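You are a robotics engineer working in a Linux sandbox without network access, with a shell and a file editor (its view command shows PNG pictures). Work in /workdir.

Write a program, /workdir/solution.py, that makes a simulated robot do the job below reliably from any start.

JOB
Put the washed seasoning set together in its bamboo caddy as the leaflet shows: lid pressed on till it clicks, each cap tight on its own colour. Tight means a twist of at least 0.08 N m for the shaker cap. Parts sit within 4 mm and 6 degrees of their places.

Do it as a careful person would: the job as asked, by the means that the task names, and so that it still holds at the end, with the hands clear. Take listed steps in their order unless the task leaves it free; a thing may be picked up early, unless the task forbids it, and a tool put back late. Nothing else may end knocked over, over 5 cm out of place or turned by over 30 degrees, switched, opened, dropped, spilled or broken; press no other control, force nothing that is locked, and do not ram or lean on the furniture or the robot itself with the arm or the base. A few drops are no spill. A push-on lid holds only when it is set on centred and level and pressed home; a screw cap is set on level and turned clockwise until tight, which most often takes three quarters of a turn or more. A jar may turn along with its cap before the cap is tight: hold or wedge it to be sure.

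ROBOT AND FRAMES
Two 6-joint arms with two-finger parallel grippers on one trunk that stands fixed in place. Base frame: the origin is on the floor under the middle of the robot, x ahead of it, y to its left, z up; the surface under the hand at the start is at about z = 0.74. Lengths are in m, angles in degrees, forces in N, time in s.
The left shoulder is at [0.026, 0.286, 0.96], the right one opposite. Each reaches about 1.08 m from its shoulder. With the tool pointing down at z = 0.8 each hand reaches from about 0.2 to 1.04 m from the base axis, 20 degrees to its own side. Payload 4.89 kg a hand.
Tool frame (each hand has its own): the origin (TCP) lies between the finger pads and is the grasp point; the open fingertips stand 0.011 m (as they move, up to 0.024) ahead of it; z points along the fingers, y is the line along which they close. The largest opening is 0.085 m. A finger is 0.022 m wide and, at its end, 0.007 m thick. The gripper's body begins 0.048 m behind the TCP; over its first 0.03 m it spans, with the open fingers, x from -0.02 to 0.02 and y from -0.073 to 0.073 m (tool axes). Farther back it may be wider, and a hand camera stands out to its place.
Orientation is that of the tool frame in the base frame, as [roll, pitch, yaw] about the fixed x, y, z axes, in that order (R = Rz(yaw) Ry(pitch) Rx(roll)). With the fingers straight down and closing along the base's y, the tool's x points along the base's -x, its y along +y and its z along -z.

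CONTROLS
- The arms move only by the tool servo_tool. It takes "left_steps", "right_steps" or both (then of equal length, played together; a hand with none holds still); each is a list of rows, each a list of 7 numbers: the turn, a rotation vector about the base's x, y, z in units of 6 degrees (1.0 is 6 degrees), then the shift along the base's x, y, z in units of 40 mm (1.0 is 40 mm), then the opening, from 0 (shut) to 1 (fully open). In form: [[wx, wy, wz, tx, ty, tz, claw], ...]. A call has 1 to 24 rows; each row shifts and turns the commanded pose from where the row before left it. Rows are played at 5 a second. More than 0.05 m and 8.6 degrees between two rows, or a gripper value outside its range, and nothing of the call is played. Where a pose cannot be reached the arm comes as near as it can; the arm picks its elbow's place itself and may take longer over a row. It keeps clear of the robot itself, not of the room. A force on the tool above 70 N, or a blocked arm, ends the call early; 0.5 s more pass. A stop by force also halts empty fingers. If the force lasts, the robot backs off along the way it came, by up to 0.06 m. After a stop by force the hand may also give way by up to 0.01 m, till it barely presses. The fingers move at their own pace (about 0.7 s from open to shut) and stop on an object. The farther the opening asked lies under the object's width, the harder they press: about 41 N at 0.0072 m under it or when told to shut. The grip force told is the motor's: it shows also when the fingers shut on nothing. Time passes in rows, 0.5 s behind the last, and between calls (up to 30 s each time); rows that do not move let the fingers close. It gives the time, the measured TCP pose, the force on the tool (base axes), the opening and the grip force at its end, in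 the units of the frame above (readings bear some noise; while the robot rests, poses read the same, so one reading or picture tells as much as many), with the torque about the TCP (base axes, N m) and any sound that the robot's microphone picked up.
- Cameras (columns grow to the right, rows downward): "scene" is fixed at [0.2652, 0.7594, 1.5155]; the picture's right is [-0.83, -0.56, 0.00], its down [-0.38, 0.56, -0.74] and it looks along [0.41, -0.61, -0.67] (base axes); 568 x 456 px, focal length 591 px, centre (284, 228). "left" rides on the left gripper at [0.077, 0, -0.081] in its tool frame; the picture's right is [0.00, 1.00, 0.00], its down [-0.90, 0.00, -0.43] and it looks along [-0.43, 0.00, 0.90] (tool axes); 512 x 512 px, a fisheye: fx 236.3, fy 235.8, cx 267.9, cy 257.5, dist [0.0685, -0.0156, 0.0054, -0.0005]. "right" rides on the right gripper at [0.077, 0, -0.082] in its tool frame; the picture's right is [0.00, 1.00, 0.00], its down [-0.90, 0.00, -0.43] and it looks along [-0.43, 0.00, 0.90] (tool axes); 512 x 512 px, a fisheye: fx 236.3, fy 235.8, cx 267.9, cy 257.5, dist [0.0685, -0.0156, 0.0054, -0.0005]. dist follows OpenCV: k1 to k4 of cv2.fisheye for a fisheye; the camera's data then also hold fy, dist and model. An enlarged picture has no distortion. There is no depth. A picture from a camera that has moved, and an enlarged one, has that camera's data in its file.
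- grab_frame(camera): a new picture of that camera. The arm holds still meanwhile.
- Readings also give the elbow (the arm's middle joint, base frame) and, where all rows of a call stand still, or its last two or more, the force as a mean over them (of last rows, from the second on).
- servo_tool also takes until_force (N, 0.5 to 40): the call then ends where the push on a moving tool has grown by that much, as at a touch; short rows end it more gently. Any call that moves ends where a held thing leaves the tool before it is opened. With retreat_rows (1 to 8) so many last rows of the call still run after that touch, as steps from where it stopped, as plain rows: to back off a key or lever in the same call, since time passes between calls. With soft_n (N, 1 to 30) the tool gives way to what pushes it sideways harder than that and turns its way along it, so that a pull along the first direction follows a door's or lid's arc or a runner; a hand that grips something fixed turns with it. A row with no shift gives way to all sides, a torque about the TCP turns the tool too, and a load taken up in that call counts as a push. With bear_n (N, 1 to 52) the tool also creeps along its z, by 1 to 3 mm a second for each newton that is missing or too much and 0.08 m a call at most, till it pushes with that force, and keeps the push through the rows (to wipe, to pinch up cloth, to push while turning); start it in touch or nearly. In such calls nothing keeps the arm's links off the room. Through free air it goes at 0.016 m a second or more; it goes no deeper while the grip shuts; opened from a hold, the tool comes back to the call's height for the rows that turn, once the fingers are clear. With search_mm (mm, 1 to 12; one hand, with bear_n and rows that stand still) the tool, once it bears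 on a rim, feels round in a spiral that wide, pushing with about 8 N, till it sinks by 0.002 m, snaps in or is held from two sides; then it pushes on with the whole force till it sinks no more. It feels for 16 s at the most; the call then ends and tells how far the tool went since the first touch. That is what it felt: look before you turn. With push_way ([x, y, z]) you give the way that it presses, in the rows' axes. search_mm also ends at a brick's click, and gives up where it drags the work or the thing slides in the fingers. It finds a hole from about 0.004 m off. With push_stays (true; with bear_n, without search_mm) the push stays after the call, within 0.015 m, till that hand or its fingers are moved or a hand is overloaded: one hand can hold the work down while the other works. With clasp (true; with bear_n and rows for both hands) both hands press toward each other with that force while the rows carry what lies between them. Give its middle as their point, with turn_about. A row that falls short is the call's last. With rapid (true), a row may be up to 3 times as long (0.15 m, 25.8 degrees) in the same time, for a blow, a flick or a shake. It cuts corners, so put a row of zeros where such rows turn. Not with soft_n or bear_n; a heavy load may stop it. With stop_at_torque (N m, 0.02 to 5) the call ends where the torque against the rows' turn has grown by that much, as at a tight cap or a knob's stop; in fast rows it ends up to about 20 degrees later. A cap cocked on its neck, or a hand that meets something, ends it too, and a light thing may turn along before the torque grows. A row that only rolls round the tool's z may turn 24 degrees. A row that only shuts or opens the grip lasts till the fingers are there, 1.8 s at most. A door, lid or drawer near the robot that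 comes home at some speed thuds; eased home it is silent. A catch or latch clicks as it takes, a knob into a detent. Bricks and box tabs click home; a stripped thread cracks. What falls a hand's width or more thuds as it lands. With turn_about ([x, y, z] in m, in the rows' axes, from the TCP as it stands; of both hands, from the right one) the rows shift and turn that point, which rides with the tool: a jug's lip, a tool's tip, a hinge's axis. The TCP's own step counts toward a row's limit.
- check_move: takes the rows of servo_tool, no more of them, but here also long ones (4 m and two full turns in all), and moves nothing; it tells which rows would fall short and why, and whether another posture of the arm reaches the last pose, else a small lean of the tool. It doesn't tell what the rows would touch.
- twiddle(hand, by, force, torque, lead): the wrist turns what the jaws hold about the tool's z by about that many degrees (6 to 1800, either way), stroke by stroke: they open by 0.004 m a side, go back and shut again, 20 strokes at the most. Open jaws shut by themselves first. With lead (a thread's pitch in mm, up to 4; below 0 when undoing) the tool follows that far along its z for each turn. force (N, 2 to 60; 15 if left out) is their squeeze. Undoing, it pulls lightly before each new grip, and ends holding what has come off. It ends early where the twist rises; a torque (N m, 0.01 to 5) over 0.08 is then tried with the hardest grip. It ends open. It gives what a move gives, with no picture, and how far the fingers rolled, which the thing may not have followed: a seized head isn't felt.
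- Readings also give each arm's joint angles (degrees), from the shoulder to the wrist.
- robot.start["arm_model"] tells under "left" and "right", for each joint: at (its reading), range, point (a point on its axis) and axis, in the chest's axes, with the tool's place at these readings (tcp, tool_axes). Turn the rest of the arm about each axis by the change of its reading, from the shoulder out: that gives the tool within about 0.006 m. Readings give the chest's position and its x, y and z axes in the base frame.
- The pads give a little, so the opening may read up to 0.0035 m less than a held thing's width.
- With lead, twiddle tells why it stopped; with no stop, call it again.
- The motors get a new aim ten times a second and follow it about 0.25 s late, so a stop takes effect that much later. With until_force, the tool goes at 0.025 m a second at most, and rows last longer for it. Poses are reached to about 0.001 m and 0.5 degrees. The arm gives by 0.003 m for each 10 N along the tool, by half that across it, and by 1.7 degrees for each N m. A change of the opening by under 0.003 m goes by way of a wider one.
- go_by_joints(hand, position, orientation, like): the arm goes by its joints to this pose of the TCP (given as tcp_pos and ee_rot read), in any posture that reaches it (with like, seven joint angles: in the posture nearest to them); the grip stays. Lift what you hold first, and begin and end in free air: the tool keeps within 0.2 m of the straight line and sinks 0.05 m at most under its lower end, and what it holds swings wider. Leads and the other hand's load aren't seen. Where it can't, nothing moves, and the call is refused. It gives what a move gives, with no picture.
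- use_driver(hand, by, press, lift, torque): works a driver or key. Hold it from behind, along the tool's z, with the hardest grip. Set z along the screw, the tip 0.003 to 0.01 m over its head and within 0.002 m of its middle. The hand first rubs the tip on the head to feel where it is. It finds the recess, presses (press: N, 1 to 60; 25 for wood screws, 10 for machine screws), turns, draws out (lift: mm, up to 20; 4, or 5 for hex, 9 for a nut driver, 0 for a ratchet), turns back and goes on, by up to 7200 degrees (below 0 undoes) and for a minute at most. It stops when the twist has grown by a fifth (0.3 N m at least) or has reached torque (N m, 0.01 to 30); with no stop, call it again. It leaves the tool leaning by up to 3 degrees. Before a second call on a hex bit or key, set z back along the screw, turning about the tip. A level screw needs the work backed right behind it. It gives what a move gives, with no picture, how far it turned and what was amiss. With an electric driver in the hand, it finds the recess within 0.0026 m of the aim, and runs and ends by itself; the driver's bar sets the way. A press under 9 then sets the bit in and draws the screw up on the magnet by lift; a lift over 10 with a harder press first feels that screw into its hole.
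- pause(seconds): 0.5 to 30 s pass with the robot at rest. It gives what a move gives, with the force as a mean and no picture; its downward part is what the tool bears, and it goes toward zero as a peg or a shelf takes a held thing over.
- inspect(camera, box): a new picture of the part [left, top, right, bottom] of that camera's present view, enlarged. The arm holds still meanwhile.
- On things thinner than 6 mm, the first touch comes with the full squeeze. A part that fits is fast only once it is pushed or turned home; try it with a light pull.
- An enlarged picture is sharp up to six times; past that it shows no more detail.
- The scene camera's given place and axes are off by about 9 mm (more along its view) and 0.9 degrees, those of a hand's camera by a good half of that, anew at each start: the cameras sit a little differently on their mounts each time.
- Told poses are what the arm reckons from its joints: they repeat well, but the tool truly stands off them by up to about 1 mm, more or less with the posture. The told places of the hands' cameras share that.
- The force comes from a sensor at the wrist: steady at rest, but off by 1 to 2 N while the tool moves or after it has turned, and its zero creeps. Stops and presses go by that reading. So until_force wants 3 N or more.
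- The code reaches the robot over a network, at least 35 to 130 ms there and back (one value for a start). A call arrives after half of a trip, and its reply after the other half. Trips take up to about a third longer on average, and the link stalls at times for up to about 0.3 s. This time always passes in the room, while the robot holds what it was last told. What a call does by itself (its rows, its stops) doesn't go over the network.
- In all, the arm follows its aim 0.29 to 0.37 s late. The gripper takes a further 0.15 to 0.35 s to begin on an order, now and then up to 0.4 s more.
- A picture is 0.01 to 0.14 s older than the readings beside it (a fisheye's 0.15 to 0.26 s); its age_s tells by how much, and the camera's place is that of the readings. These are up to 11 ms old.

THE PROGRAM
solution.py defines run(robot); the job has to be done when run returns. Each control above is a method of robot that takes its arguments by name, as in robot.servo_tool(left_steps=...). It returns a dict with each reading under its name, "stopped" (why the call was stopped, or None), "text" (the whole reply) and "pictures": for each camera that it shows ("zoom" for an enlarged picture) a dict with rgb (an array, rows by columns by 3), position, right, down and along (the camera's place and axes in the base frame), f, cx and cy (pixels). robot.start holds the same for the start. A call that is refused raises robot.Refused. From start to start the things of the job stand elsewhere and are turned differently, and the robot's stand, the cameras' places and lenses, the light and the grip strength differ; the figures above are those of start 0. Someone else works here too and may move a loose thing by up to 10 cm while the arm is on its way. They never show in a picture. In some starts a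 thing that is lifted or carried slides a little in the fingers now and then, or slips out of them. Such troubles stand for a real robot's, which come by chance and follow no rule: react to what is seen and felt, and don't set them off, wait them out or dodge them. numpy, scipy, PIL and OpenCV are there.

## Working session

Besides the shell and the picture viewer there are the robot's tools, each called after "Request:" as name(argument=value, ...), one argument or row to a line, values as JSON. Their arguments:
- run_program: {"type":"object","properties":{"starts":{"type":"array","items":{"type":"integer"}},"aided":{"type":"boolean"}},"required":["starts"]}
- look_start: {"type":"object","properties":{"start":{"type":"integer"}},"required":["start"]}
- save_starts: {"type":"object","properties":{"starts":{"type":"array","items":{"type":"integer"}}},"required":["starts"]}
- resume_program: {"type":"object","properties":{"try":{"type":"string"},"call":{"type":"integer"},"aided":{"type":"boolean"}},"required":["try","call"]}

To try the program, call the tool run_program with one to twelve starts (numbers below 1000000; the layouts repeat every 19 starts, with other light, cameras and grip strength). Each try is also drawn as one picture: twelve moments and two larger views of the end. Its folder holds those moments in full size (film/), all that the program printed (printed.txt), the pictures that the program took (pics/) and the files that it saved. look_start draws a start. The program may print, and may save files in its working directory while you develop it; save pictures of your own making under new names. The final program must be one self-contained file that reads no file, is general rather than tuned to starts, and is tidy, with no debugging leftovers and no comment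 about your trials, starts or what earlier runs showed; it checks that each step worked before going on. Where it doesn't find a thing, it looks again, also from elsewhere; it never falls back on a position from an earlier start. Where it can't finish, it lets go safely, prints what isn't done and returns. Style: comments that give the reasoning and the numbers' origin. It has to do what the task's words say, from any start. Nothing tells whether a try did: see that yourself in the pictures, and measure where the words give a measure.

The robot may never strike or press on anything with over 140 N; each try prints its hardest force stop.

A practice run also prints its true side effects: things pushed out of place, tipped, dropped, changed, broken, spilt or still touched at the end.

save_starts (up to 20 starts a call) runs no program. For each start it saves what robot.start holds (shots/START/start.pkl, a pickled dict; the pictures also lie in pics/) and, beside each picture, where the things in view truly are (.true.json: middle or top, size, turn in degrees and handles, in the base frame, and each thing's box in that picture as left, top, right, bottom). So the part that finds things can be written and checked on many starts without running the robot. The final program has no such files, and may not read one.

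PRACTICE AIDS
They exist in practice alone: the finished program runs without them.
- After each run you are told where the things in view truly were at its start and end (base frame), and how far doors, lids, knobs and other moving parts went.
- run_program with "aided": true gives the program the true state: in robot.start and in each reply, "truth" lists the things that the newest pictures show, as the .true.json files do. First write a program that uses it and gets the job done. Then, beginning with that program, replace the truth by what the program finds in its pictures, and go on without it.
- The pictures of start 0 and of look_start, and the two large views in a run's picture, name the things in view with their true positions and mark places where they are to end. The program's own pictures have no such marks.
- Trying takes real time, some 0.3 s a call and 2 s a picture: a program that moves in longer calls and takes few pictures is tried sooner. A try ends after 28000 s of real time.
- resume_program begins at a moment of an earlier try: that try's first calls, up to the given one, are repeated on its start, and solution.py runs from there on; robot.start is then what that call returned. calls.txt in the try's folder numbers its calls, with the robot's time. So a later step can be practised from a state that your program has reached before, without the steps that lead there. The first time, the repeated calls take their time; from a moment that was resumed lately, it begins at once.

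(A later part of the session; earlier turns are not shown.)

Request:
run_program(
  starts=[58,59,60,61,62,63,64,65,66,67,68,69],
)

```text
start 58: the program ran to its end; ended at 896 s after 517 calls; force stops 0; side effects: none; picture: runs/019_start58/film.png
truly, at the start (base frame, m): clear tub middle [0.921, 0.353, 0.776], turned -94.0 degrees; dipper well middle [0.584, 0.167, 0.763], turned -106.0 degrees; corner cup middle [0.925, -0.094, 0.765], turned -70.0 degrees; corner cup middle [1.048, -0.206, 0.765], turned 155.0 degrees; corner cup middle [0.659, -0.27, 0.765], turned 137.0 degrees; corner cup middle [0.801, -0.179, 0.765], turned -109.0 degrees; little dipper middle [0.731, -0.069, 0.77], turned -88.0 degrees; seal frame middle [0.723, 0.334, 0.745], turned 83.0 degrees; chilli shaker middle [0.719, -0.411, 0.78], turned -102.0 degrees; cumin shaker middle [0.866, -0.304, 0.78], turned 119.0 degrees; peppercorn shaker middle [0.871, -0.397, 0.78], turned 109.0 degrees; tub lid middle [0.721, 0.521, 0.756], turned -77.0 degrees; shaker cap middle [0.636, -0.064, 0.748], turned 18.0 degrees; shaker cap middle [0.881, -0.221, 0.748], turned 5.0 degrees; shaker cap middle [0.67, 0.134, 0.748], turned -172.0 degrees; bamboo caddy middle [0.84, 0.097, 0.752], turned -90.0 degrees
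truly, at the end (base frame, m): clear tub middle [0.84, 0.135, 0.784], turned -90.0 degrees; dipper well middle [0.84, 0.135, 0.775], turned -90.0 degrees; corner cup middle [0.874, 0.169, 0.777], turned 1.0 degrees; corner cup middle [0.807, 0.167, 0.777], turned 90.0 degrees; corner cup middle [0.874, 0.103, 0.777], turned -89.0 degrees; corner cup middle [0.808, 0.101, 0.777], turned -180.0 degrees; seal frame middle [0.84, 0.135, 0.819], turned 91.0 degrees; chilli shaker middle [0.904, 0.012, 0.788], turned -90.0 degrees; cumin shaker middle [0.841, 0.013, 0.788], turned -180.0 degrees; peppercorn shaker middle [0.776, 0.013, 0.788], turned 180.0 degrees; tub lid middle [0.84, 0.135, 0.834], turned -90.0 degrees; shaker cap middle [0.904, 0.012, 0.825], turned -148.0 degrees; shaker cap middle [0.841, 0.013, 0.825], turned -160.0 degrees; shaker cap middle [0.776, 0.013, 0.825], turned -8.0 degrees

start 59: the program ran to its end; ended at 853 s after 490 calls; force stops 0; side effects: none; picture: runs/019_start59/film.png
truly, at the start (base frame, m): clear tub middle [0.875, 0.246, 0.776], turned -95.0 degrees; dipper well middle [0.791, -0.168, 0.763], turned -68.0 degrees; corner cup middle [0.872, -0.187, 0.765], turned -108.0 degrees; corner cup middle [0.834, -0.296, 0.765], turned 114.0 degrees; corner cup middle [0.674, -0.356, 0.765], turned 12.0 degrees; corner cup middle [0.607, -0.103, 0.765], turned -40.0 degrees; little dipper middle [0.584, -0.271, 0.77], turned 178.0 degrees; seal frame middle [0.653, 0.109, 0.745], turned 91.0 degrees; chilli shaker middle [0.677, -0.486, 0.78], turned -5.0 degrees; cumin shaker middle [0.954, -0.428, 0.78], turned 86.0 degrees; peppercorn shaker middle [0.783, -0.377, 0.78], turned -177.0 degrees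; tub lid middle [0.859, 0.448, 0.756], turned 35.0 degrees; shaker cap middle [0.689, -0.207, 0.748], turned 4.0 degrees; shaker cap middle [0.612, -0.012, 0.748], turned -124.0 degrees; shaker cap middle [0.958, -0.258, 0.748], turned -111.0 degrees; bamboo caddy middle [0.84, -0.003, 0.752], turned -90.0 degrees
truly, at the end (base frame, m): clear tub middle [0.842, 0.036, 0.784], turned -91.0 degrees; dipper well middle [0.842, 0.036, 0.775], turned -92.0 degrees; corner cup middle [0.875, 0.003, 0.777], turned -91.0 degrees; corner cup middle [0.808, 0.003, 0.777], turned 179.0 degrees; corner cup middle [0.809, 0.07, 0.777], turned 89.0 degrees; corner cup middle [0.876, 0.068, 0.777], turned -2.0 degrees; little dipper middle [0.842, 0.036, 0.788], turned -92.0 degrees; seal frame middle [0.842, 0.037, 0.819], turned 89.0 degrees; chilli shaker middle [0.905, -0.087, 0.788], turned -1.0 degrees; cumin shaker middle [0.841, -0.086, 0.788], turned 90.0 degrees; peppercorn shaker middle [0.777, -0.086, 0.788], turned 180.0 degrees; tub lid middle [0.842, 0.036, 0.834], turned -1.0 degrees; shaker cap middle [0.905, -0.087, 0.825], turned -176.0 degrees; shaker cap middle [0.841, -0.086, 0.825], turned 41.0 degrees; shaker cap middle [0.777, -0.086, 0.825], turned 83.0 degrees

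start 60: the program ran to its end; ended at 929 s after 511 calls; force stops 0; side effects: none; picture: runs/019_start60/film.png
truly, at the start (base frame, m): clear tub middle [0.952, 0.296, 0.776], turned 86.0 degrees; dipper well middle [0.826, 0.238, 0.763], turned 103.0 degrees; corner cup middle [0.983, -0.22, 0.765], turned 99.0 degrees; corner cup middle [0.849, -0.237, 0.765], turned -110.0 degrees; corner cup middle [0.887, -0.474, 0.765], turned -62.0 degrees; corner cup middle [0.735, -0.176, 0.765], turned 106.0 degrees; little dipper middle [0.834, -0.127, 0.77], turned 174.0 degrees; seal frame middle [0.704, 0.268, 0.745], turned 99.0 degrees; chilli shaker middle [0.688, -0.052, 0.78], turned 24.0 degrees; cumin shaker middle [0.724, -0.345, 0.78], turned -163.0 degrees; peppercorn shaker middle [0.805, -0.364, 0.78], turned -31.0 degrees; tub lid middle [0.798, 0.477, 0.756], turned -97.0 degrees; shaker cap middle [0.881, -0.133, 0.748], turned -7.0 degrees; shaker cap middle [0.63, -0.146, 0.748], turned 166.0 degrees; shaker cap middle [0.602, -0.031, 0.748], turned 103.0 degrees; bamboo caddy middle [0.84, 0.047, 0.752], turned -90.0 degrees
truly, at the end (base frame, m): clear tub middle [0.841, 0.084, 0.784], turned 90.0 degrees; dipper well middle [0.841, 0.083, 0.775], turned 89.0 degrees; corner cup middle [0.808, 0.117, 0.777], turned 89.0 degrees; corner cup middle [0.874, 0.117, 0.777], turned 0.0 degrees; corner cup middle [0.874, 0.05, 0.777], turned -90.0 degrees; corner cup middle [0.808, 0.05, 0.777], turned 180.0 degrees; little dipper middle [0.841, 0.083, 0.788], turned -90.0 degrees; seal frame middle [0.841, 0.084, 0.819], turned 90.0 degrees; chilli shaker middle [0.904, -0.037, 0.788], turned 0.0 degrees; cumin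 shaker middle [0.84, -0.037, 0.788], turned -180.0 degrees; peppercorn shaker middle [0.776, -0.038, 0.788], turned 0.0 degrees; tub lid middle [0.841, 0.084, 0.834], turned -91.0 degrees; shaker cap middle [0.904, -0.037, 0.825], turned 174.0 degrees; shaker cap middle [0.84, -0.037, 0.825], turned -14.0 degrees; shaker cap middle [0.776, -0.038, 0.825], turned -77.0 degrees

start 61: the program ran to its end; ended at 786 s after 456 calls; force stops 0; side effects: none; picture: runs/019_start61/film.png
truly, at the start (base frame, m): clear tub middle [0.863, 0.169, 0.776], turned -101.0 degrees; dipper well middle [0.859, -0.208, 0.763], turned 91.0 degrees; corner cup middle [0.856, -0.538, 0.765], turned 156.0 degrees; corner cup middle [0.652, -0.356, 0.765], turned 87.0 degrees; corner cup middle [0.778, -0.407, 0.765], turned 6.0 degrees; corner cup middle [0.948, -0.355, 0.765], turned 115.0 degrees; little dipper middle [0.86, -0.278, 0.77], turned 10.0 degrees; seal frame middle [0.648, 0.229, 0.745], turned -135.0 degrees; chilli shaker middle [0.637, -0.566, 0.78], turned -98.0 degrees; cumin shaker middle [0.651, -0.44, 0.78], turned 157.0 degrees; peppercorn shaker middle [0.725, -0.255, 0.78], turned -135.0 degrees; tub lid middle [0.738, 0.432, 0.756], turned 77.0 degrees; shaker cap middle [0.647, -0.264, 0.748], turned -8.0 degrees; shaker cap middle [0.58, -0.459, 0.748], turned -136.0 degrees; shaker cap middle [0.93, -0.261, 0.748], turned -21.0 degrees; bamboo caddy middle [0.79, -0.053, 0.752], turned -90.0 degrees
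truly, at the end (base frame, m): clear tub middle [0.79, -0.014, 0.784], turned -90.0 degrees; dipper well middle [0.79, -0.015, 0.775], turned 90.0 degrees; corner cup middle [0.823, -0.048, 0.777], turned -91.0 degrees; corner cup middle [0.757, 0.02, 0.777], turned 90.0 degrees; corner cup middle [0.824, 0.019, 0.777], turned 0.0 degrees; corner cup middle [0.756, -0.047, 0.777], turned 180.0 degrees; little dipper middle [0.788, -0.014, 0.788], turned -90.0 degrees; seal frame middle [0.79, -0.014, 0.819], turned 180.0 degrees; chilli shaker middle [0.854, -0.138, 0.788], turned -90.0 degrees; cumin shaker middle [0.79, -0.137, 0.788], turned -180.0 degrees; peppercorn shaker middle [0.726, -0.137, 0.788], turned -90.0 degrees; tub lid middle [0.79, -0.014, 0.834], turned 0.0 degrees; shaker cap middle [0.854, -0.138, 0.825], turned -174.0 degrees; shaker cap middle [0.79, -0.137, 0.825], turned 74.0 degrees; shaker cap middle [0.726, -0.137, 0.825], turned 175.0 degrees

start 62: the program ran to its end; ended at 930 s after 508 calls; force stops 0; side effects: none; picture: runs/019_start62/film.png
truly, at the start (base frame, m): clear tub middle [0.845, 0.407, 0.776], turned -177.0 degrees; dipper well middle [0.638, 0.142, 0.763], turned -79.0 degrees; corner cup middle [0.724, -0.144, 0.765], turned -83.0 degrees; corner cup middle [0.918, -0.184, 0.765], turned 37.0 degrees; corner cup middle [0.785, -0.041, 0.765], turned -16.0 degrees; corner cup middle [0.814, -0.179, 0.765], turned 171.0 degrees; little dipper middle [0.669, -0.013, 0.77], turned -126.0 degrees; seal frame middle [0.638, 0.384, 0.745], turned -15.0 degrees; chilli shaker middle [0.614, -0.311, 0.78], turned -159.0 degrees; cumin shaker middle [0.909, -0.317, 0.78], turned -170.0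 degrees; peppercorn shaker middle [0.923, -0.066, 0.78], turned 149.0 degrees; tub lid middle [0.746, 0.632, 0.756], turned 102.0 degrees; shaker cap middle [0.726, -0.232, 0.748], turned 68.0 degrees; shaker cap middle [0.806, -0.393, 0.748], turned 17.0 degrees; shaker cap middle [0.578, -0.103, 0.748], turned -84.0 degrees; bamboo caddy middle [0.79, 0.147, 0.752], turned -90.0 degrees
truly, at the end (base frame, m): clear tub middle [0.794, 0.184, 0.784], turned 179.0 degrees; dipper well middle [0.794, 0.184, 0.775], turned -92.0 degrees; corner cup middle [0.827, 0.15, 0.777], turned -91.0 degrees; corner cup middle [0.761, 0.218, 0.777], turned 89.0 degrees; corner cup middle [0.828, 0.217, 0.777], turned -1.0 degrees; corner cup middle [0.761, 0.151, 0.777], turned 179.0 degrees; seal frame middle [0.794, 0.185, 0.819], turned -1.0 degrees; chilli shaker middle [0.855, 0.061, 0.788], turned -92.0 degrees; cumin shaker middle [0.791, 0.063, 0.788], turned 178.0 degrees; peppercorn shaker middle [0.727, 0.064, 0.788], turned 88.0 degrees; tub lid middle [0.794, 0.184, 0.834], turned 89.0 degrees; shaker cap middle [0.855, 0.061, 0.825], turned -76.0 degrees; shaker cap middle [0.791, 0.063, 0.825], turned -135.0 degrees; shaker cap middle [0.727, 0.064, 0.825], turned 109.0 degrees; bamboo caddy middle [0.793, 0.149, 0.752], turned -91.0 degrees
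Trouble: the yellow shaker is not where it was.
Trouble: stopped in row 16 (left hand): the held thing left the tool; the commanded pose is now the measured one.

start 63: the program ran to its end; ended at 847 s after 471 calls; force stops 0; side effects: none; picture: runs/019_start63/film.png
truly, at the start (base frame, m): clear tub middle [0.872, 0.402, 0.776], turned -86.0 degrees; dipper well middle [0.66, 0.546, 0.763], turned -168.0 degrees; corner cup middle [0.815, -0.039, 0.765], turned -119.0 degrees; corner cup middle [0.92, -0.053, 0.765], turned -101.0 degrees; corner cup middle [0.693, -0.141, 0.765], turned -41.0 degrees; corner cup middle [0.963, -0.192, 0.765], turned 40.0 degrees; little dipper middle [0.613, 0.264, 0.77], turned 177.0 degrees; seal frame middle [0.654, 0.38, 0.745], turned -101.0 degrees; chilli shaker middle [0.799, -0.203, 0.78], turned -100.0 degrees; cumin shaker middle [0.754, -0.299, 0.78], turned -22.0 degrees; peppercorn shaker middle [0.685, -0.253, 0.78], turned -106.0 degrees; tub lid middle [0.823, 0.614, 0.756], turned -31.0 degrees; shaker cap middle [0.641, -0.038, 0.748], turned -153.0 degrees; shaker cap middle [0.574, -0.041, 0.748], turned -125.0 degrees; shaker cap middle [0.579, 0.158, 0.748], turned -157.0 degrees; bamboo caddy middle [0.79, 0.147, 0.752], turned -90.0 degrees
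truly, at the end (base frame, m): clear tub middle [0.791, 0.185, 0.784], turned -91.0 degrees; dipper well middle [0.791, 0.185, 0.775], turned 179.0 degrees; corner cup middle [0.758, 0.151, 0.777], turned 179.0 degrees; corner cup middle [0.823, 0.152, 0.777], turned -91.0 degrees; corner cup middle [0.825, 0.218, 0.777], turned -1.0 degrees; corner cup middle [0.758, 0.219, 0.777], turned 89.0 degrees; seal frame middle [0.791, 0.185, 0.819], turned -91.0 degrees; chilli shaker middle [0.854, 0.062, 0.788], turned -90.0 degrees; cumin shaker middle [0.791, 0.062, 0.788], turned 0.0 degrees; peppercorn shaker middle [0.726, 0.062, 0.788], turned -90.0 degrees; tub lid middle [0.791, 0.185, 0.834], turned -91.0 degrees; shaker cap middle [0.854, 0.062, 0.825], turned 42.0 degrees; shaker cap middle [0.791, 0.062, 0.825], turned 70.0 degrees; shaker cap middle [0.726, 0.062, 0.825], turned 23.0 degrees; bamboo caddy middle [0.79, 0.148, 0.752], turned -90.0 degrees

start 64: the program ran to its end; ended at 940 s after 535 calls; force stops 0; side effects: none; picture: runs/019_start64/film.png
truly, at the start (base frame, m): clear tub middle [0.86, 0.205, 0.776], turned -94.0 degrees; dipper well middle [0.636, -0.098, 0.763], turned -100.0 degrees; corner cup middle [0.917, -0.235, 0.765], turned 76.0 degrees; corner cup middle [0.581, -0.485, 0.765], turned -68.0 degrees; corner cup middle [0.741, -0.236, 0.765], turned 91.0 degrees; corner cup middle [0.709, -0.351, 0.765], turned 107.0 degrees; little dipper middle [0.79, -0.319, 0.77], turned 82.0 degrees; seal frame middle [0.649, 0.161, 0.745], turned -91.0 degrees; chilli shaker middle [0.781, -0.484, 0.78], turned 171.0 degrees; cumin shaker middle [0.8, -0.385, 0.78], turned 164.0 degrees; peppercorn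 shaker middle [0.897, -0.382, 0.78], turned 133.0 degrees; tub lid middle [0.774, 0.438, 0.756], turned -133.0 degrees; shaker cap middle [0.601, -0.308, 0.748], turned -33.0 degrees; shaker cap middle [0.65, -0.025, 0.748], turned -32.0 degrees; shaker cap middle [0.568, -0.124, 0.748], turned 136.0 degrees; bamboo caddy middle [0.79, -0.053, 0.752], turned -90.0 degrees
truly, at the end (base frame, m): clear tub middle [0.79, -0.015, 0.784], turned -90.0 degrees; dipper well middle [0.79, -0.015, 0.775], turned -90.0 degrees; corner cup middle [0.823, 0.019, 0.777], turned 0.0 degrees; corner cup middle [0.823, -0.047, 0.777], turned -90.0 degrees; corner cup middle [0.758, 0.019, 0.777], turned 90.0 degrees; corner cup middle [0.757, -0.047, 0.777], turned 179.0 degrees; little dipper middle [0.79, -0.015, 0.788], turned -90.0 degrees; seal frame middle [0.789, -0.015, 0.819], turned -90.0 degrees; chilli shaker middle [0.854, -0.138, 0.788], turned 180.0 degrees; cumin shaker middle [0.79, -0.138, 0.788], turned 180.0 degrees; peppercorn shaker middle [0.726, -0.138, 0.788], turned 90.0 degrees; tub lid middle [0.79, -0.015, 0.834], turned 180.0 degrees; shaker cap middle [0.854, -0.138, 0.825], turned 162.0 degrees; shaker cap middle [0.79, -0.138, 0.825], turned 132.0 degrees; shaker cap middle [0.726, -0.138, 0.825], turned -44.0 degrees
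Trouble: the dipper well does not go down to its place.
Trouble: the green shaker is not where it was.

start 65: the program ran to its end; ended at 976 s after 566 calls; force stops 0; side effects: none; picture: runs/019_start65/film.png
truly, at the start (base frame, m): clear tub middle [0.976, 0.323, 0.776], turned 137.0 degrees; dipper well middle [0.73, 0.067, 0.763], turned 51.0 degrees; corner cup middle [1.009, -0.256, 0.765], turned 39.0 degrees; corner cup middle [0.651, -0.148, 0.765], turned 91.0 degrees; corner cup middle [0.834, -0.129, 0.765], turned 101.0 degrees; corner cup middle [0.758, -0.293, 0.765], turned -65.0 degrees; little dipper middle [0.748, 0.01, 0.77], turned 140.0 degrees; seal frame middle [0.731, 0.314, 0.745], turned -102.0 degrees; chilli shaker middle [1.024, -0.426, 0.78], turned -43.0 degrees; cumin shaker middle [0.865, -0.331, 0.78], turned -94.0 degrees; peppercorn shaker middle [0.736, -0.39, 0.78], turned -21.0 degrees; tub lid middle [0.924, 0.584, 0.756], turned 75.0 degrees; shaker cap middle [0.931, -0.156, 0.748], turned -22.0 degrees; shaker cap middle [0.744, -0.133, 0.748], turned -2.0 degrees; shaker cap middle [0.671, -0.301, 0.748], turned -156.0 degrees; bamboo caddy middle [0.89, 0.047, 0.752], turned -90.0 degrees
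truly, at the end (base frame, m): clear tub middle [0.891, 0.085, 0.784], turned 90.0 degrees; dipper well middle [0.891, 0.085, 0.775], turned 90.0 degrees; corner cup middle [0.858, 0.052, 0.777], turned -180.0 degrees; corner cup middle [0.924, 0.051, 0.777], turned -90.0 degrees; corner cup middle [0.924, 0.117, 0.777], turned 0.0 degrees; corner cup middle [0.858, 0.118, 0.777], turned 90.0 degrees; little dipper middle [0.89, 0.084, 0.788], turned -92.0 degrees; seal frame middle [0.891, 0.084, 0.819], turned -90.0 degrees; chilli shaker middle [0.954, -0.038, 0.788], turned 0.0 degrees; cumin shaker middle [0.89, -0.038, 0.788], turned -91.0 degrees; peppercorn shaker middle [0.826, -0.037, 0.788], turned 0.0 degrees; tub lid middle [0.891, 0.085, 0.834], turned 0.0 degrees; shaker cap middle [0.954, -0.038, 0.825], turned 159.0 degrees; shaker cap middle [0.89, -0.038, 0.825], turned 178.0 degrees; shaker cap middle [0.826, -0.037, 0.825], turned 39.0 degrees

start 66: the program ran to its end; ended at 947 s after 509 calls; force stops 0; side effects: none; picture: runs/019_start66/film.png
truly, at the start (base frame, m): clear tub middle [0.841, 0.277, 0.776], turned -69.0 degrees; dipper well middle [0.572, 0.036, 0.763], turned 152.0 degrees; corner cup middle [0.667, -0.328, 0.765], turned -125.0 degrees; corner cup middle [0.838, -0.134, 0.765], turned 51.0 degrees; corner cup middle [0.682, -0.171, 0.765], turned 11.0 degrees; corner cup middle [0.601, -0.05, 0.765], turned 178.0 degrees; little dipper middle [0.932, 0.04, 0.77], turned 89.0 degrees; seal frame middle [0.633, 0.267, 0.745], turned -89.0 degrees; chilli shaker middle [0.845, -0.286, 0.78], turned 41.0 degrees; cumin shaker middle [0.953, -0.314, 0.78], turned 27.0 degrees; peppercorn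 shaker middle [0.732, -0.495, 0.78], turned 45.0 degrees; tub lid middle [0.677, 0.475, 0.756], turned 106.0 degrees; shaker cap middle [0.932, -0.187, 0.748], turned -161.0 degrees; shaker cap middle [0.563, -0.154, 0.748], turned 100.0 degrees; shaker cap middle [0.581, -0.226, 0.748], turned 67.0 degrees; bamboo caddy middle [0.79, 0.047, 0.752], turned -90.0 degrees
truly, at the end (base frame, m): clear tub middle [0.791, 0.084, 0.784], turned -91.0 degrees; corner cup middle [0.824, 0.051, 0.777], turned -91.0 degrees; corner cup middle [0.759, 0.119, 0.777], turned 89.0 degrees; corner cup middle [0.826, 0.117, 0.777], turned -1.0 degrees; corner cup middle [0.758, 0.051, 0.777], turned 179.0 degrees; seal frame middle [0.791, 0.084, 0.819], turned -91.0 degrees; chilli shaker middle [0.854, -0.038, 0.788], turned 89.0 degrees; cumin shaker middle [0.79, -0.037, 0.788], turned 89.0 degrees; peppercorn shaker middle [0.726, -0.037, 0.788], turned 89.0 degrees; tub lid middle [0.791, 0.084, 0.834], turned 89.0 degrees; shaker cap middle [0.854, -0.038, 0.825], turned 33.0 degrees; shaker cap middle [0.79, -0.037, 0.825], turned -66.0 degrees; shaker cap middle [0.726, -0.037, 0.825], turned -99.0 degrees
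Trouble: the corner cup is not where it was.

start 67: the program ran to its end; ended at 877 s after 524 calls; force stops 0; side effects: none; picture: runs/019_start67/film.png
truly, at the start (base frame, m): clear tub middle [0.864, 0.399, 0.776], turned -91.0 degrees; dipper well middle [0.931, 0.013, 0.763], turned 25.0 degrees; corner cup middle [0.931, -0.074, 0.765], turned -163.0 degrees; corner cup middle [0.752, -0.315, 0.765], turned -90.0 degrees; corner cup middle [0.806, -0.208, 0.765], turned -162.0 degrees; corner cup middle [0.687, -0.182, 0.765], turned 46.0 degrees; little dipper middle [0.653, 0.214, 0.77], turned -170.0 degrees; seal frame middle [0.687, 0.413, 0.745], turned 2.0 degrees; chilli shaker middle [0.562, -0.271, 0.78], turned 35.0 degrees; cumin shaker middle [0.568, -0.065, 0.78], turned -105.0 degrees; peppercorn shaker middle [0.616, 0.098, 0.78], turned -89.0 degrees; tub lid middle [0.659, 0.626, 0.756], turned -142.0 degrees; shaker cap middle [0.773, -0.093, 0.748], turned 42.0 degrees; shaker cap middle [0.933, -0.318, 0.748], turned 178.0 degrees; shaker cap middle [0.593, 0.184, 0.748], turned 18.0 degrees; bamboo caddy middle [0.79, 0.147, 0.752], turned -90.0 degrees
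truly, at the end (base frame, m): clear tub middle [0.794, 0.186, 0.784], turned -90.0 degrees; dipper well middle [0.793, 0.186, 0.775], turned -90.0 degrees; corner cup middle [0.76, 0.153, 0.777], turned 179.0 degrees; corner cup middle [0.825, 0.153, 0.777], turned -91.0 degrees; corner cup middle [0.761, 0.219, 0.777], turned 90.0 degrees; corner cup middle [0.827, 0.218, 0.777], turned -1.0 degrees; little dipper middle [0.793, 0.184, 0.788], turned -90.0 degrees; seal frame middle [0.793, 0.185, 0.819], turned 0.0 degrees; chilli shaker middle [0.562, -0.271, 0.78], turned 35.0 degrees; cumin shaker middle [0.568, -0.065, 0.78], turned -105.0 degrees; peppercorn shaker middle [0.616, 0.098, 0.78], turned -89.0 degrees; tub lid middle [0.794, 0.186, 0.835], turned 179.0 degrees; shaker cap middle [0.773, -0.093, 0.748], turned 42.0 degrees; shaker cap middle [0.933, -0.318, 0.748], turned 178.0 degrees; shaker cap middle [0.593, 0.184, 0.748], turned 18.0 degrees; bamboo caddy middle [0.794, 0.148, 0.752], turned -90.0 degrees
Trouble: stopped in row 7 (right hand): the held thing left the tool; the commanded pose is now the measured one.
Trouble: the lid did not click.
Trouble: the lid did not click.
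Trouble: the lid did not click.
Trouble: the lid did not click.
Trouble: the lid did not click.
Trouble: the lid did not click.
Trouble: the lid did not click.
Trouble: the lid did not click.
Trouble: the lid did not click.
Trouble: the lid did not click.
Trouble: the lid did not click.
Trouble: the lid did not click.
Trouble: the lid did not click.
Trouble: the lid did not click.
Trouble: the lid did not click.
Trouble: the lid did not click.
Stopped, since 15 tries have not finished one step. Not in place: lid, green shaker, yellow shaker, red shaker, green cap, yellow cap, red cap.

start 68: the program ran to its end; ended at 888 s after 479 calls; force stops 0; side effects: none; picture: runs/019_start68/film.png
truly, at the start (base frame, m): clear tub middle [0.8, 0.323, 0.776], turned -95.0 degrees; dipper well middle [0.582, 0.083, 0.763], turned 170.0 degrees; corner cup middle [0.822, -0.074, 0.765], turned -85.0 degrees; corner cup middle [0.931, -0.297, 0.765], turned -86.0 degrees; corner cup middle [0.616, -0.142, 0.765], turned 29.0 degrees; corner cup middle [0.555, -0.312, 0.765], turned 179.0 degrees; little dipper middle [0.558, -0.026, 0.77], turned 82.0 degrees; seal frame middle [0.604, 0.328, 0.745], turned -92.0 degrees; chilli shaker middle [1.01, -0.186, 0.78], turned 85.0 degrees; cumin shaker middle [0.652, -0.325, 0.78], turned 24.0 degrees; peppercorn shaker middle [0.846, -0.413, 0.78], turned 66.0 degrees; tub lid middle [0.814, 0.555, 0.756], turned -118.0 degrees; shaker cap middle [0.645, -0.012, 0.748], turned 63.0 degrees; shaker cap middle [0.735, -0.104, 0.748], turned -77.0 degrees; shaker cap middle [0.893, -0.15, 0.748], turned -9.0 degrees; bamboo caddy middle [0.79, 0.097, 0.752], turned -90.0 degrees
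truly, at the end (base frame, m): clear tub middle [0.791, 0.135, 0.784], turned -90.0 degrees; dipper well middle [0.79, 0.135, 0.775], turned 179.0 degrees; corner cup middle [0.825, 0.167, 0.777], turned 0.0 degrees; corner cup middle [0.757, 0.102, 0.777], turned 180.0 degrees; corner cup middle [0.758, 0.168, 0.777], turned 90.0 degrees; corner cup middle [0.824, 0.102, 0.777], turned -90.0 degrees; little dipper middle [0.791, 0.135, 0.788], turned -91.0 degrees; seal frame middle [0.791, 0.135, 0.819], turned -90.0 degrees; chilli shaker middle [0.855, 0.013, 0.788], turned 90.0 degrees; cumin shaker middle [0.79, 0.012, 0.788], turned 90.0 degrees; peppercorn shaker middle [0.727, 0.012, 0.788], turned 90.0 degrees; tub lid middle [0.791, 0.135, 0.834], turned -180.0 degrees; shaker cap middle [0.855, 0.013, 0.825], turned -118.0 degrees; shaker cap middle [0.79, 0.012, 0.825], turned 103.0 degrees; shaker cap middle [0.727, 0.012, 0.825], turned -174.0 degrees

start 69: the program ran to its end; ended at 896 s after 498 calls; force stops 0; side effects: none; picture: runs/019_start69/film.png
truly, at the start (base frame, m): clear tub middle [0.859, 0.317, 0.776], turned -56.0 degrees; dipper well middle [0.678, 0.033, 0.763], turned 56.0 degrees; corner cup middle [0.919, -0.16, 0.765], turned -127.0 degrees; corner cup middle [0.75, -0.471, 0.765], turned 47.0 degrees; corner cup middle [0.816, -0.164, 0.765], turned -174.0 degrees; corner cup middle [0.678, -0.156, 0.765], turned -98.0 degrees; little dipper middle [0.728, -0.28, 0.77], turned -133.0 degrees; seal frame middle [0.657, 0.338, 0.745], turned 74.0 degrees; chilli shaker middle [0.691, -0.374, 0.78], turned 101.0 degrees; cumin shaker middle [0.898, -0.43, 0.78], turned 71.0 degrees; peppercorn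 shaker middle [0.882, -0.337, 0.78], turned -156.0 degrees; tub lid middle [0.724, 0.555, 0.756], turned -178.0 degrees; shaker cap middle [0.629, -0.066, 0.748], turned -91.0 degrees; shaker cap middle [0.641, -0.269, 0.748], turned -46.0 degrees; shaker cap middle [0.814, -0.253, 0.748], turned 53.0 degrees; bamboo caddy middle [0.84, 0.047, 0.752], turned -90.0 degrees
truly, at the end (base frame, m): clear tub middle [0.842, 0.086, 0.784], turned -90.0 degrees; dipper well middle [0.842, 0.086, 0.775], turned 89.0 degrees; corner cup middle [0.875, 0.119, 0.777], turned 0.0 degrees; corner cup middle [0.809, 0.12, 0.777], turned 90.0 degrees; corner cup middle [0.809, 0.054, 0.777], turned 180.0 degrees; corner cup middle [0.875, 0.053, 0.777], turned -90.0 degrees; little dipper middle [0.841, 0.086, 0.788], turned -90.0 degrees; seal frame middle [0.842, 0.087, 0.819], turned 89.0 degrees; chilli shaker middle [0.903, -0.038, 0.788], turned 89.0 degrees; cumin shaker middle [0.84, -0.037, 0.788], turned 89.0 degrees; peppercorn shaker middle [0.776, -0.037, 0.788], turned -91.0 degrees; tub lid middle [0.842, 0.086, 0.834], turned 179.0 degrees; shaker cap middle [0.903, -0.038, 0.825], turned 88.0 degrees; shaker cap middle [0.84, -0.037, 0.825], turned 147.0 degrees; shaker cap middle [0.776, -0.037, 0.825], turned -112.0 degrees
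```

```bash
cd /workdir; python3 tools/sum.py 019 | cut -c1-260 | head -80; grep -n -A60 "PLAN seal frame" runs/019_start67/log.txt | cut -c1-220 | head -120
```

```text
019_start58 turns 544.2 545.4 547.1 | 128:down 1 True
019_start59 turns 543.7 543.5 544.8 | v69 meas tub 0.61 [ 1.5 0.9 -0.4 0. -0. -0.6] | 223:down 1 True | 226:down 2 True | 229:down 3 True | 232:down 4 True
019_start60 turns 544.5 542.2 545.3 | 
019_start61 turns 545.2 544.7 552.4 | 
019_start62 turns 544.7 542.2 544.1 | v49 held corner cup 0.93 [ 0.1 0.9 3.7 0.2 -0.1 -0.2] | v53 held corner cup 0.87 [ 0.1 0.6 3.8 -0. -0.7 -0.3] | v55 held corner cup 0.85 [-0.1 -0.1 3.6 0.1 -0.6 -0. ] | v81 meas yellow shaker 0.00 [ 0. 0. 0. -0. -0. 0.] | 
019_start63 turns 543.5 543.2 545.5 | 124:down 1 True | v84 meas red shaker 0.59 [-1.6 1.9 -0. -0. -0.1 0.7] | 387:down 1 True | 390:down 2 True
019_start64 turns 543.0 543.2 544.5 | 141:down 1 True | 144:down 2 True | 147:down 3 True | 150:down 4 True | 153:down 5 True | 156:down 6 True | 159:down 7 True | 162:down 8 True | 165:down 9 True | 168:down 10 True | 171:down 11 True | 172:T(the dipper well 
019_start65 turns 543.9 545.1 546.4 | 463:down 1 True | 514:down 1 True
019_start66 turns 543.9 544.8 543.4 | 126:down 1 True | v52 meas corner cup 0.05 [-0.5 1.8 -0. -0. -0. -1.7] | 156:T(the corner cup is not where it was) | REC corner cup [ 0.694 -0.228  0.765] 0.0
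019_start67 turns | v38 meas tub 0.67 [ 0.3 -0.5 -0. 0. -0. 0.2] | v41 meas tub 0.66 [0.6 0.2 0. 0. 0. 0. ] | 155:T(row 7 (right hand): the held thing left the tool) | REC corner cup [ 0.812 -0.209  0.765] 0.0 | v55 held corner cup 0.83 [-1. 0.3 4.1 0.1 0.2 -0
019_start68 turns 545.1 543.5 545.1 | 146:down 1 True
019_start69 turns 543.3 544.1 543.9 | 451:down 1 True | 454:down 2 True
114:[268 463s] PLAN seal frame left 0 10 True 3
115-[272 468s]   v76 meas seal frame 0.84  [ 0.3  0.4  0.2 -0.1 -0.   0. ]
116-[275 473s] grip 9.7 24.0 [ 0.3  0.1 -0.4]
117-[279 479s]   v77 held seal frame 0.95  [ 0.8 -0.3  0.4  0.1  0.1  0.6]
118-[280 479s]   v78 meas tub 0.95  [ 0.1  0.2  0.1 -0.  -0.   0.2]
119-[282 482s] down 0 True [ 0.2  0.3 -0.2 -0.2 -0.1 -0.1] [-0.2 -0.5  0.2]
120-[286 487s]   v79 meas seal frame 0.83  [ 0.5  0.4  0.1 -0.2 -0.1 -0.1]
121-[286 487s] PLAN lid left 0 28 True 0
122-[290 492s]   v80 meas lid 0.86  [ 0.6 -0.2 -0.  -0.   0.   0.1]
123-[293 498s] grip 27.9 24.1 [ 0.2 -0.1  0.2]
124-[297 505s]   v81 held lid 0.48 F [ 0.   0.4  3.3 -0.   0.1 -0.4]
125-[298 505s]   v82 held lid 0.85 F [-0.2  0.5  3.6 -0.2  0.2 -3.7]
126-[299 505s]   v83 meas seal frame 0.78  [-0.4  0.5  0.2 -0.  -0.1  0. ]
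127-[301 510s] down 0 True [-0.6  0.4  1.2  0.2 -0.1 -0.3] [ 0.3 -0.3  0.7]
128-[301 510s] slid 3.7
129-[302 511s]    ! servo_tool ['heard: snap']
130-[305 516s] press 26 [0.79097411 0.18464757 0.85385875] [-5.2  0.9 23.1]
131-[306 518s] press 38 [0.79147411 0.18454757 0.85295875] [-6.   1.5 38.2]
132-[307 520s] press 50 [0.79177411 0.18434757 0.85285875] [-7.7  2.  49.7]
133-[308 522s] TROUBLE the lid did not click
134-[311 527s] PLAN lid left 0 28 True 0
135-[315 530s]   v84 meas lid 0.84  [-0.8  0.2  0.9 -0.  -0.   0. ]
136-[318 536s] grip 27.5 24.6 [0.2 0.1 0.5]
137-[318 536s] slid -0.2
138-[319 538s] press 26 [0.79077411 0.18474757 0.85355875] [-5.4  2.  24.7]
139-[320 540s] press 38 [0.79147411 0.18424757 0.85295875] [-5.4  1.1 38.3]
140-[321 542s] press 50 [0.79197411 0.18414757 0.85285875] [-7.2  2.1 49.5]
141-[322 544s] TROUBLE the lid did not click
142-[325 549s] PLAN lid left 0 28 True 1
143-[329 553s]   v85 meas lid 0.87  [ 0.3  0.8  0.8  0.  -0.   0. ]
144-[332 558s] grip 27.5 23.9 [ 0.4 -0.6  0.6]
145-[332 558s] slid 0.3
146-[333 560s] press 26 [0.79137411 0.18514757 0.85415875] [-5.8  1.5 24.8]
147-[334 563s] press 38 [0.79167411 0.18514757 0.85315875] [-5.7  1.1 37.9]
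148-[335 565s] press 50 [0.79217411 0.18504757 0.85305875] [-8.9  1.9 49.3]
149-[336 567s] TROUBLE the lid did not click
150-[339 571s] PLAN lid left 0 28 True 1
151-[343 577s]   v86 meas lid 0.86  [-0.1 -0.7  0.8 -0.  -0.  -0.1]
152-[346 581s] grip 27.5 23.5 [-0.4 -0.6 -0.3]
153-[346 581s] slid -0.3
154-[347 584s] press 26 [0.79127411 0.18444757 0.85355875] [-6.4  1.7 26.5]
155-[348 586s] press 38 [0.79187411 0.18434757 0.85315875] [-5.2  1.8 37.8]
156-[349 588s] press 50 [0.79237411 0.18424757 0.85305875] [-7.8  2.2 49.4]
157-[350 590s] TROUBLE the lid did not click
158-[353 594s] PLAN lid left 0 28 True 1
159-[357 600s]   v87 meas lid 0.86  [-0.   1.1  0.7  0.  -0.   0.2]
160-[360 605s] grip 27.5 24.1 [ 0.3 -0.2  0.4]
161-[360 605s] slid -0.6
162-[361 608s] press 26 [0.79137411 0.18514757 0.85315875] [-5.   1.2 25.2]
163-[362 610s] press 38 [0.79177411 0.18504757 0.85305875] [-4.7  0.9 38.2]
164-[363 612s] press 50 [0.79257411 0.18484757 0.85305875] [-8.   1.6 49.5]
165-[364 614s] TROUBLE the lid did not click
166-[367 618s] PLAN lid left 0 28 True 1
167-[371 625s]   v88 meas lid 0.85  [ 0.4 -1.7  1.   0.  -0.  -0.1]
168-[374 630s] grip 27.9 24.0 [-0.1 -0.3  0.3]
169-[374 630s] slid -0.2
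170-[375 632s] press 26 [0.79217411 0.18354757 0.85325875] [-5.8  1.5 24.8]
171-[376 634s] press 38 [0.79257411 0.18354757 0.85315875] [-5.7  1.2 37.7]
172-[377 637s] press 50 [0.79277411 0.18344757 0.85295875] [-8.6  2.1 50.7]
173-[378 639s] TROUBLE the lid did not click
174-[381 643s] PLAN lid left 0 28 True 20
```

View /workdir/runs/019_start67/film.png

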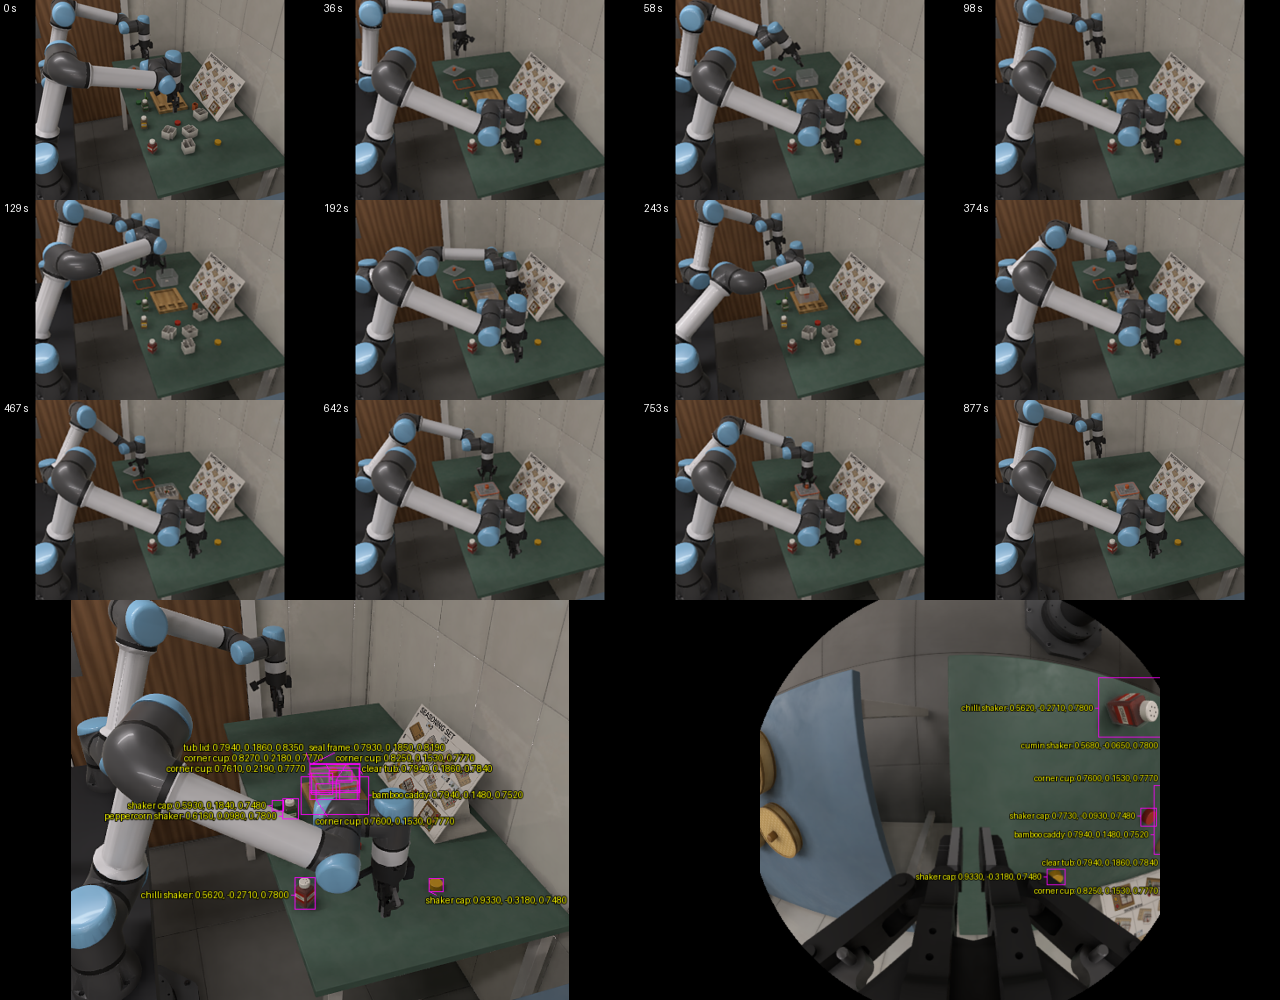

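```bash
cd /workdir; grep -h "heard" runs/*/log.txt | sed 's/.*heard/heard/' | cut -c1-60 | sort | uniq -c; for f in runs/01[3-9]*/log.txt; do grep -A1 "heard: snap" $f | tail -1 | cut -c1-60 | sed 's/.*s\] //' | cut -c1-9; done | sort | uniq -c; for f in runs/019*/log.txt; do grep -B4 -A3 "heard: snap" $f | cut -c1-120 | grep -v held; echo; done | head -90; sed -n 299,306p runs/019_start67/calls.txt | cut -c1-400
```

```text
      1 heard: crash, thud']
     50 heard: snap']
      1 heard: thud', 'stopped in row 11 (left hand): the held thing
      1 heard: thud', 'stopped in row 11 (right hand): the held thin
      1 heard: thud', 'stopped in row 12 (right hand): the held thin
      2 heard: thud', 'stopped in row 16 (left hand): the held thing
     83 heard: thud']
      2 heard: thud, thud']
     45 press 26 
[301 480s]   v84 meas seal frame 0.94  [-0.1 -0.1  0.  -0.   0.  -0. ]
[303 483s] down 0 True [ 0.1  0.3  1.3 -0.1  0.1 -0.3] [-0.3  0.6  1. ]
[303 483s] slid -0.3
[304 485s]    ! servo_tool ['heard: snap']
[304 485s] press 26 [0.84060196 0.13395712 0.85401526] [-5.5  2.2 25.3]
[309 492s]   v85 meas lid 0.93  [ 0.5  0.6  0.2  0.1  0.1 -0.3]
[309 492s] PLAN green shaker right 0 42 True 1

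[287 470s]   v85 meas seal frame 0.92  [-0.  -0.2  0.1 -0.  -0.   0. ]
[289 473s] down 0 True [-0.3 -0.4  1.3  0.2  0.   0.2] [-0.4  0.3  1. ]
[289 473s] slid -0.4
[290 476s]    ! servo_tool ['heard: snap']
[290 476s] press 26 [0.84238532 0.03486638 0.8534887 ] [-5.9  0.1 26.1]
[295 482s]   v86 meas lid 0.95  [-0.3 -0.2  0.2 -0.1  0.2  0.1]
[295 482s] PLAN green shaker right 0 42 True 1

[299 513s]   v79 meas seal frame 0.88  [-0.1  0.  -0.  -0.   0.  -0.1]
[301 516s] down 0 True [-0.1 -0.8  1.6  0.2 -0.1 -0.3] [-0.6  0.4  0.7]
[301 516s] slid -0.5
[302 518s]    ! servo_tool ['heard: snap']
[302 518s] press 26 [0.84063459 0.08196174 0.85361209] [-4.7  2.  25.2]
[307 525s]   v80 meas lid 0.91  [ 0.1 -1.1 -0.   0.   0.2 -0.4]
[307 525s] PLAN green shaker right 0 42 True 0

[254 405s]   v78 meas seal frame 0.86  [-0.6  1.2  0.   0.  -0.   0.1]
[256 409s] down 0 True [ 0.2 -0.8  1.5 -0.   0.1 -0. ] [ 0.3 -0.6 -0.1]
[256 409s] slid 0.3
[257 411s]    ! servo_tool ['heard: snap']
[257 411s] press 26 [ 0.79081267 -0.01416522  0.85235723] [-4.6  2.3 24.5]
[262 417s]   v79 meas lid 0.87  [ 0.2 -0.5  0.3  0.2  0.  -0. ]
[262 417s] PLAN green shaker right 0 42 True 1

[258 426s]   v75 meas seal frame 0.91  [ 0.1  0.2  0.2 -0.  -0.   0. ]
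[260 429s] down 0 True [ 0.4 -0.7  1.2  0.  -0.   0.1] [0.2 0.5 1.4]
[260 429s] slid -0.1
[261 431s]    ! servo_tool ['heard: snap']
[261 431s] press 26 [0.79197515 0.18395603 0.8538495 ] [-5.5  2.1 25.5]
[266 438s]   v76 meas lid 0.93  [ 0.5 -0.4 -0.1  0.  -0.  -0.1]
[266 438s] PLAN green shaker right 10 42 True 12

[257 426s]   v74 meas seal frame 0.94  [-0.1  0.1 -0.1  0.  -0.  -0. ]
[259 429s] down 0 True [ 1.3 -0.3  1.4  0.  -0.1  0.2] [ 0.6 -0.4  0.9]
[259 429s] slid 0.1
[260 432s]    ! servo_tool ['heard: snap']
[260 432s] press 26 [0.79205672 0.18389668 0.85422772] [-4.8  1.4 24.6]
[265 438s]   v75 meas lid 0.94  [ 0.9 -0.4  0.2 -0.1  0.1  0.1]
[265 438s] PLAN green shaker right 0 42 True 1

[313 499s]   v93 meas seal frame 0.83  [-0.2  0.2  0.1 -0.   0.   0. ]
[315 502s] down 0 True [ 0.3  0.   1.9  0.2 -0.  -0.3] [0.6 0.3 0.9]
[315 502s] slid -0.8
[316 504s]    ! servo_tool ['heard: snap']
[316 504s] press 26 [ 0.790304   -0.01495866  0.85368111] [-4.1  2.9 25.2]
[321 511s]   v94 meas lid 0.86  [ 0.6 -0.4  0.4 -0.   0.2 -0.3]
[321 511s] PLAN green shaker right 0 42 True 1

[338 558s]   v89 meas seal frame 0.87  [-0.2  0.   0.  -0.   0.   0. ]
[340 561s] down 0 True [ 0.7  0.5  1.6  0.3  0.1 -0.1] [0.  0.2 1.1]
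[340 561s] slid -0.6
[341 563s]    ! servo_tool ['heard: snap']
[341 563s] press 26 [0.89271643 0.08199034 0.85333051] [-4.6  1.8 25.4]
[346 569s]   v90 meas lid 0.90  [ 0.7  1.4  0.5 -0.2  0.2 -0. ]
[346 569s] PLAN green shaker right 0 42 True 0

[302 533s]   v81 meas seal frame 0.91  [ 0.2  0.  -0.  -0.  -0.  -0. ]
[304 536s] down 0 True [ 0.3 -0.1  1.   0.1  0.  -0.1] [ 0.2 -0.4  1.5]
[304 536s] slid 0.2
[305 539s]    ! servo_tool ['heard: snap']
[305 539s] press 26 [0.79152885 0.08366766 0.85383226] [-3.3  3.2 24.4]
[310 545s]   v82 meas lid 0.97  [ 0.4 -0.4  0.3  0.   0.1 -0.1]
[310 545s] PLAN green shaker right 0 42 True 0

[299 505s]   v83 meas seal frame 0.78  [-0.4  0.5  0.2 -0.  -0.1  0. ]
[301 510s] down 0 True [-0.6  0.4  1.2  0.2 -0.1 -0.3] [ 0.3 -0.3  0.7]
[301 510s] slid 3.7
[302 511s]    ! servo_tool ['heard: snap']
[305 516s] press 26 [0.79097411 0.18464757 0.85385875] [-5.2  0.9 23.1]
[306 518s] press 38 [0.79147411 0.18454757 0.85295875] [-6.   1.5 38.2]
[307 520s] press 50 [0.79177411 0.18434757 0.85285875] [-7.7  2.  49.7]

[277 477s]   v82 meas seal frame 0.86  [ 0.1  0.1 -0.  -0.  -0.   0. ]
[279 480s] down 0 True [ 0.3  0.6  0.8  0.2  0.  -0.1] [-0.3 -0.7  0.3]
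[279 480s] slid -0.2
[280 483s]    ! servo_tool ['heard: snap']
[280 483s] press 26 [0.79328839 0.13436547 0.85267635] [-6.4  1.9 23.6]
[285 490s]   v83 meas lid 0.88  [-0.3  1.2  0.2 -0.   0.1 -0.4]
[285 490s] PLAN green shaker right 0 42 True 1

[285 476s]   v81 meas seal frame 0.92  [ 0.1  0.4  0.3 -0.  -0.1  0.1]
[287 479s] down 0 True [ 0.3 -0.1  1.6  0.2  0.1 -0.4] [-0.4 -0.5  0.4]
299 505.8 s inspect
300 507.7 s servo_tool
301 509.6 s servo_tool
302 511.1 s servo_tool
303 511.9 s servo_tool
304 513.6 s servo_tool
305 515.9 s servo_tool
306 518.2 s servo_tool
```

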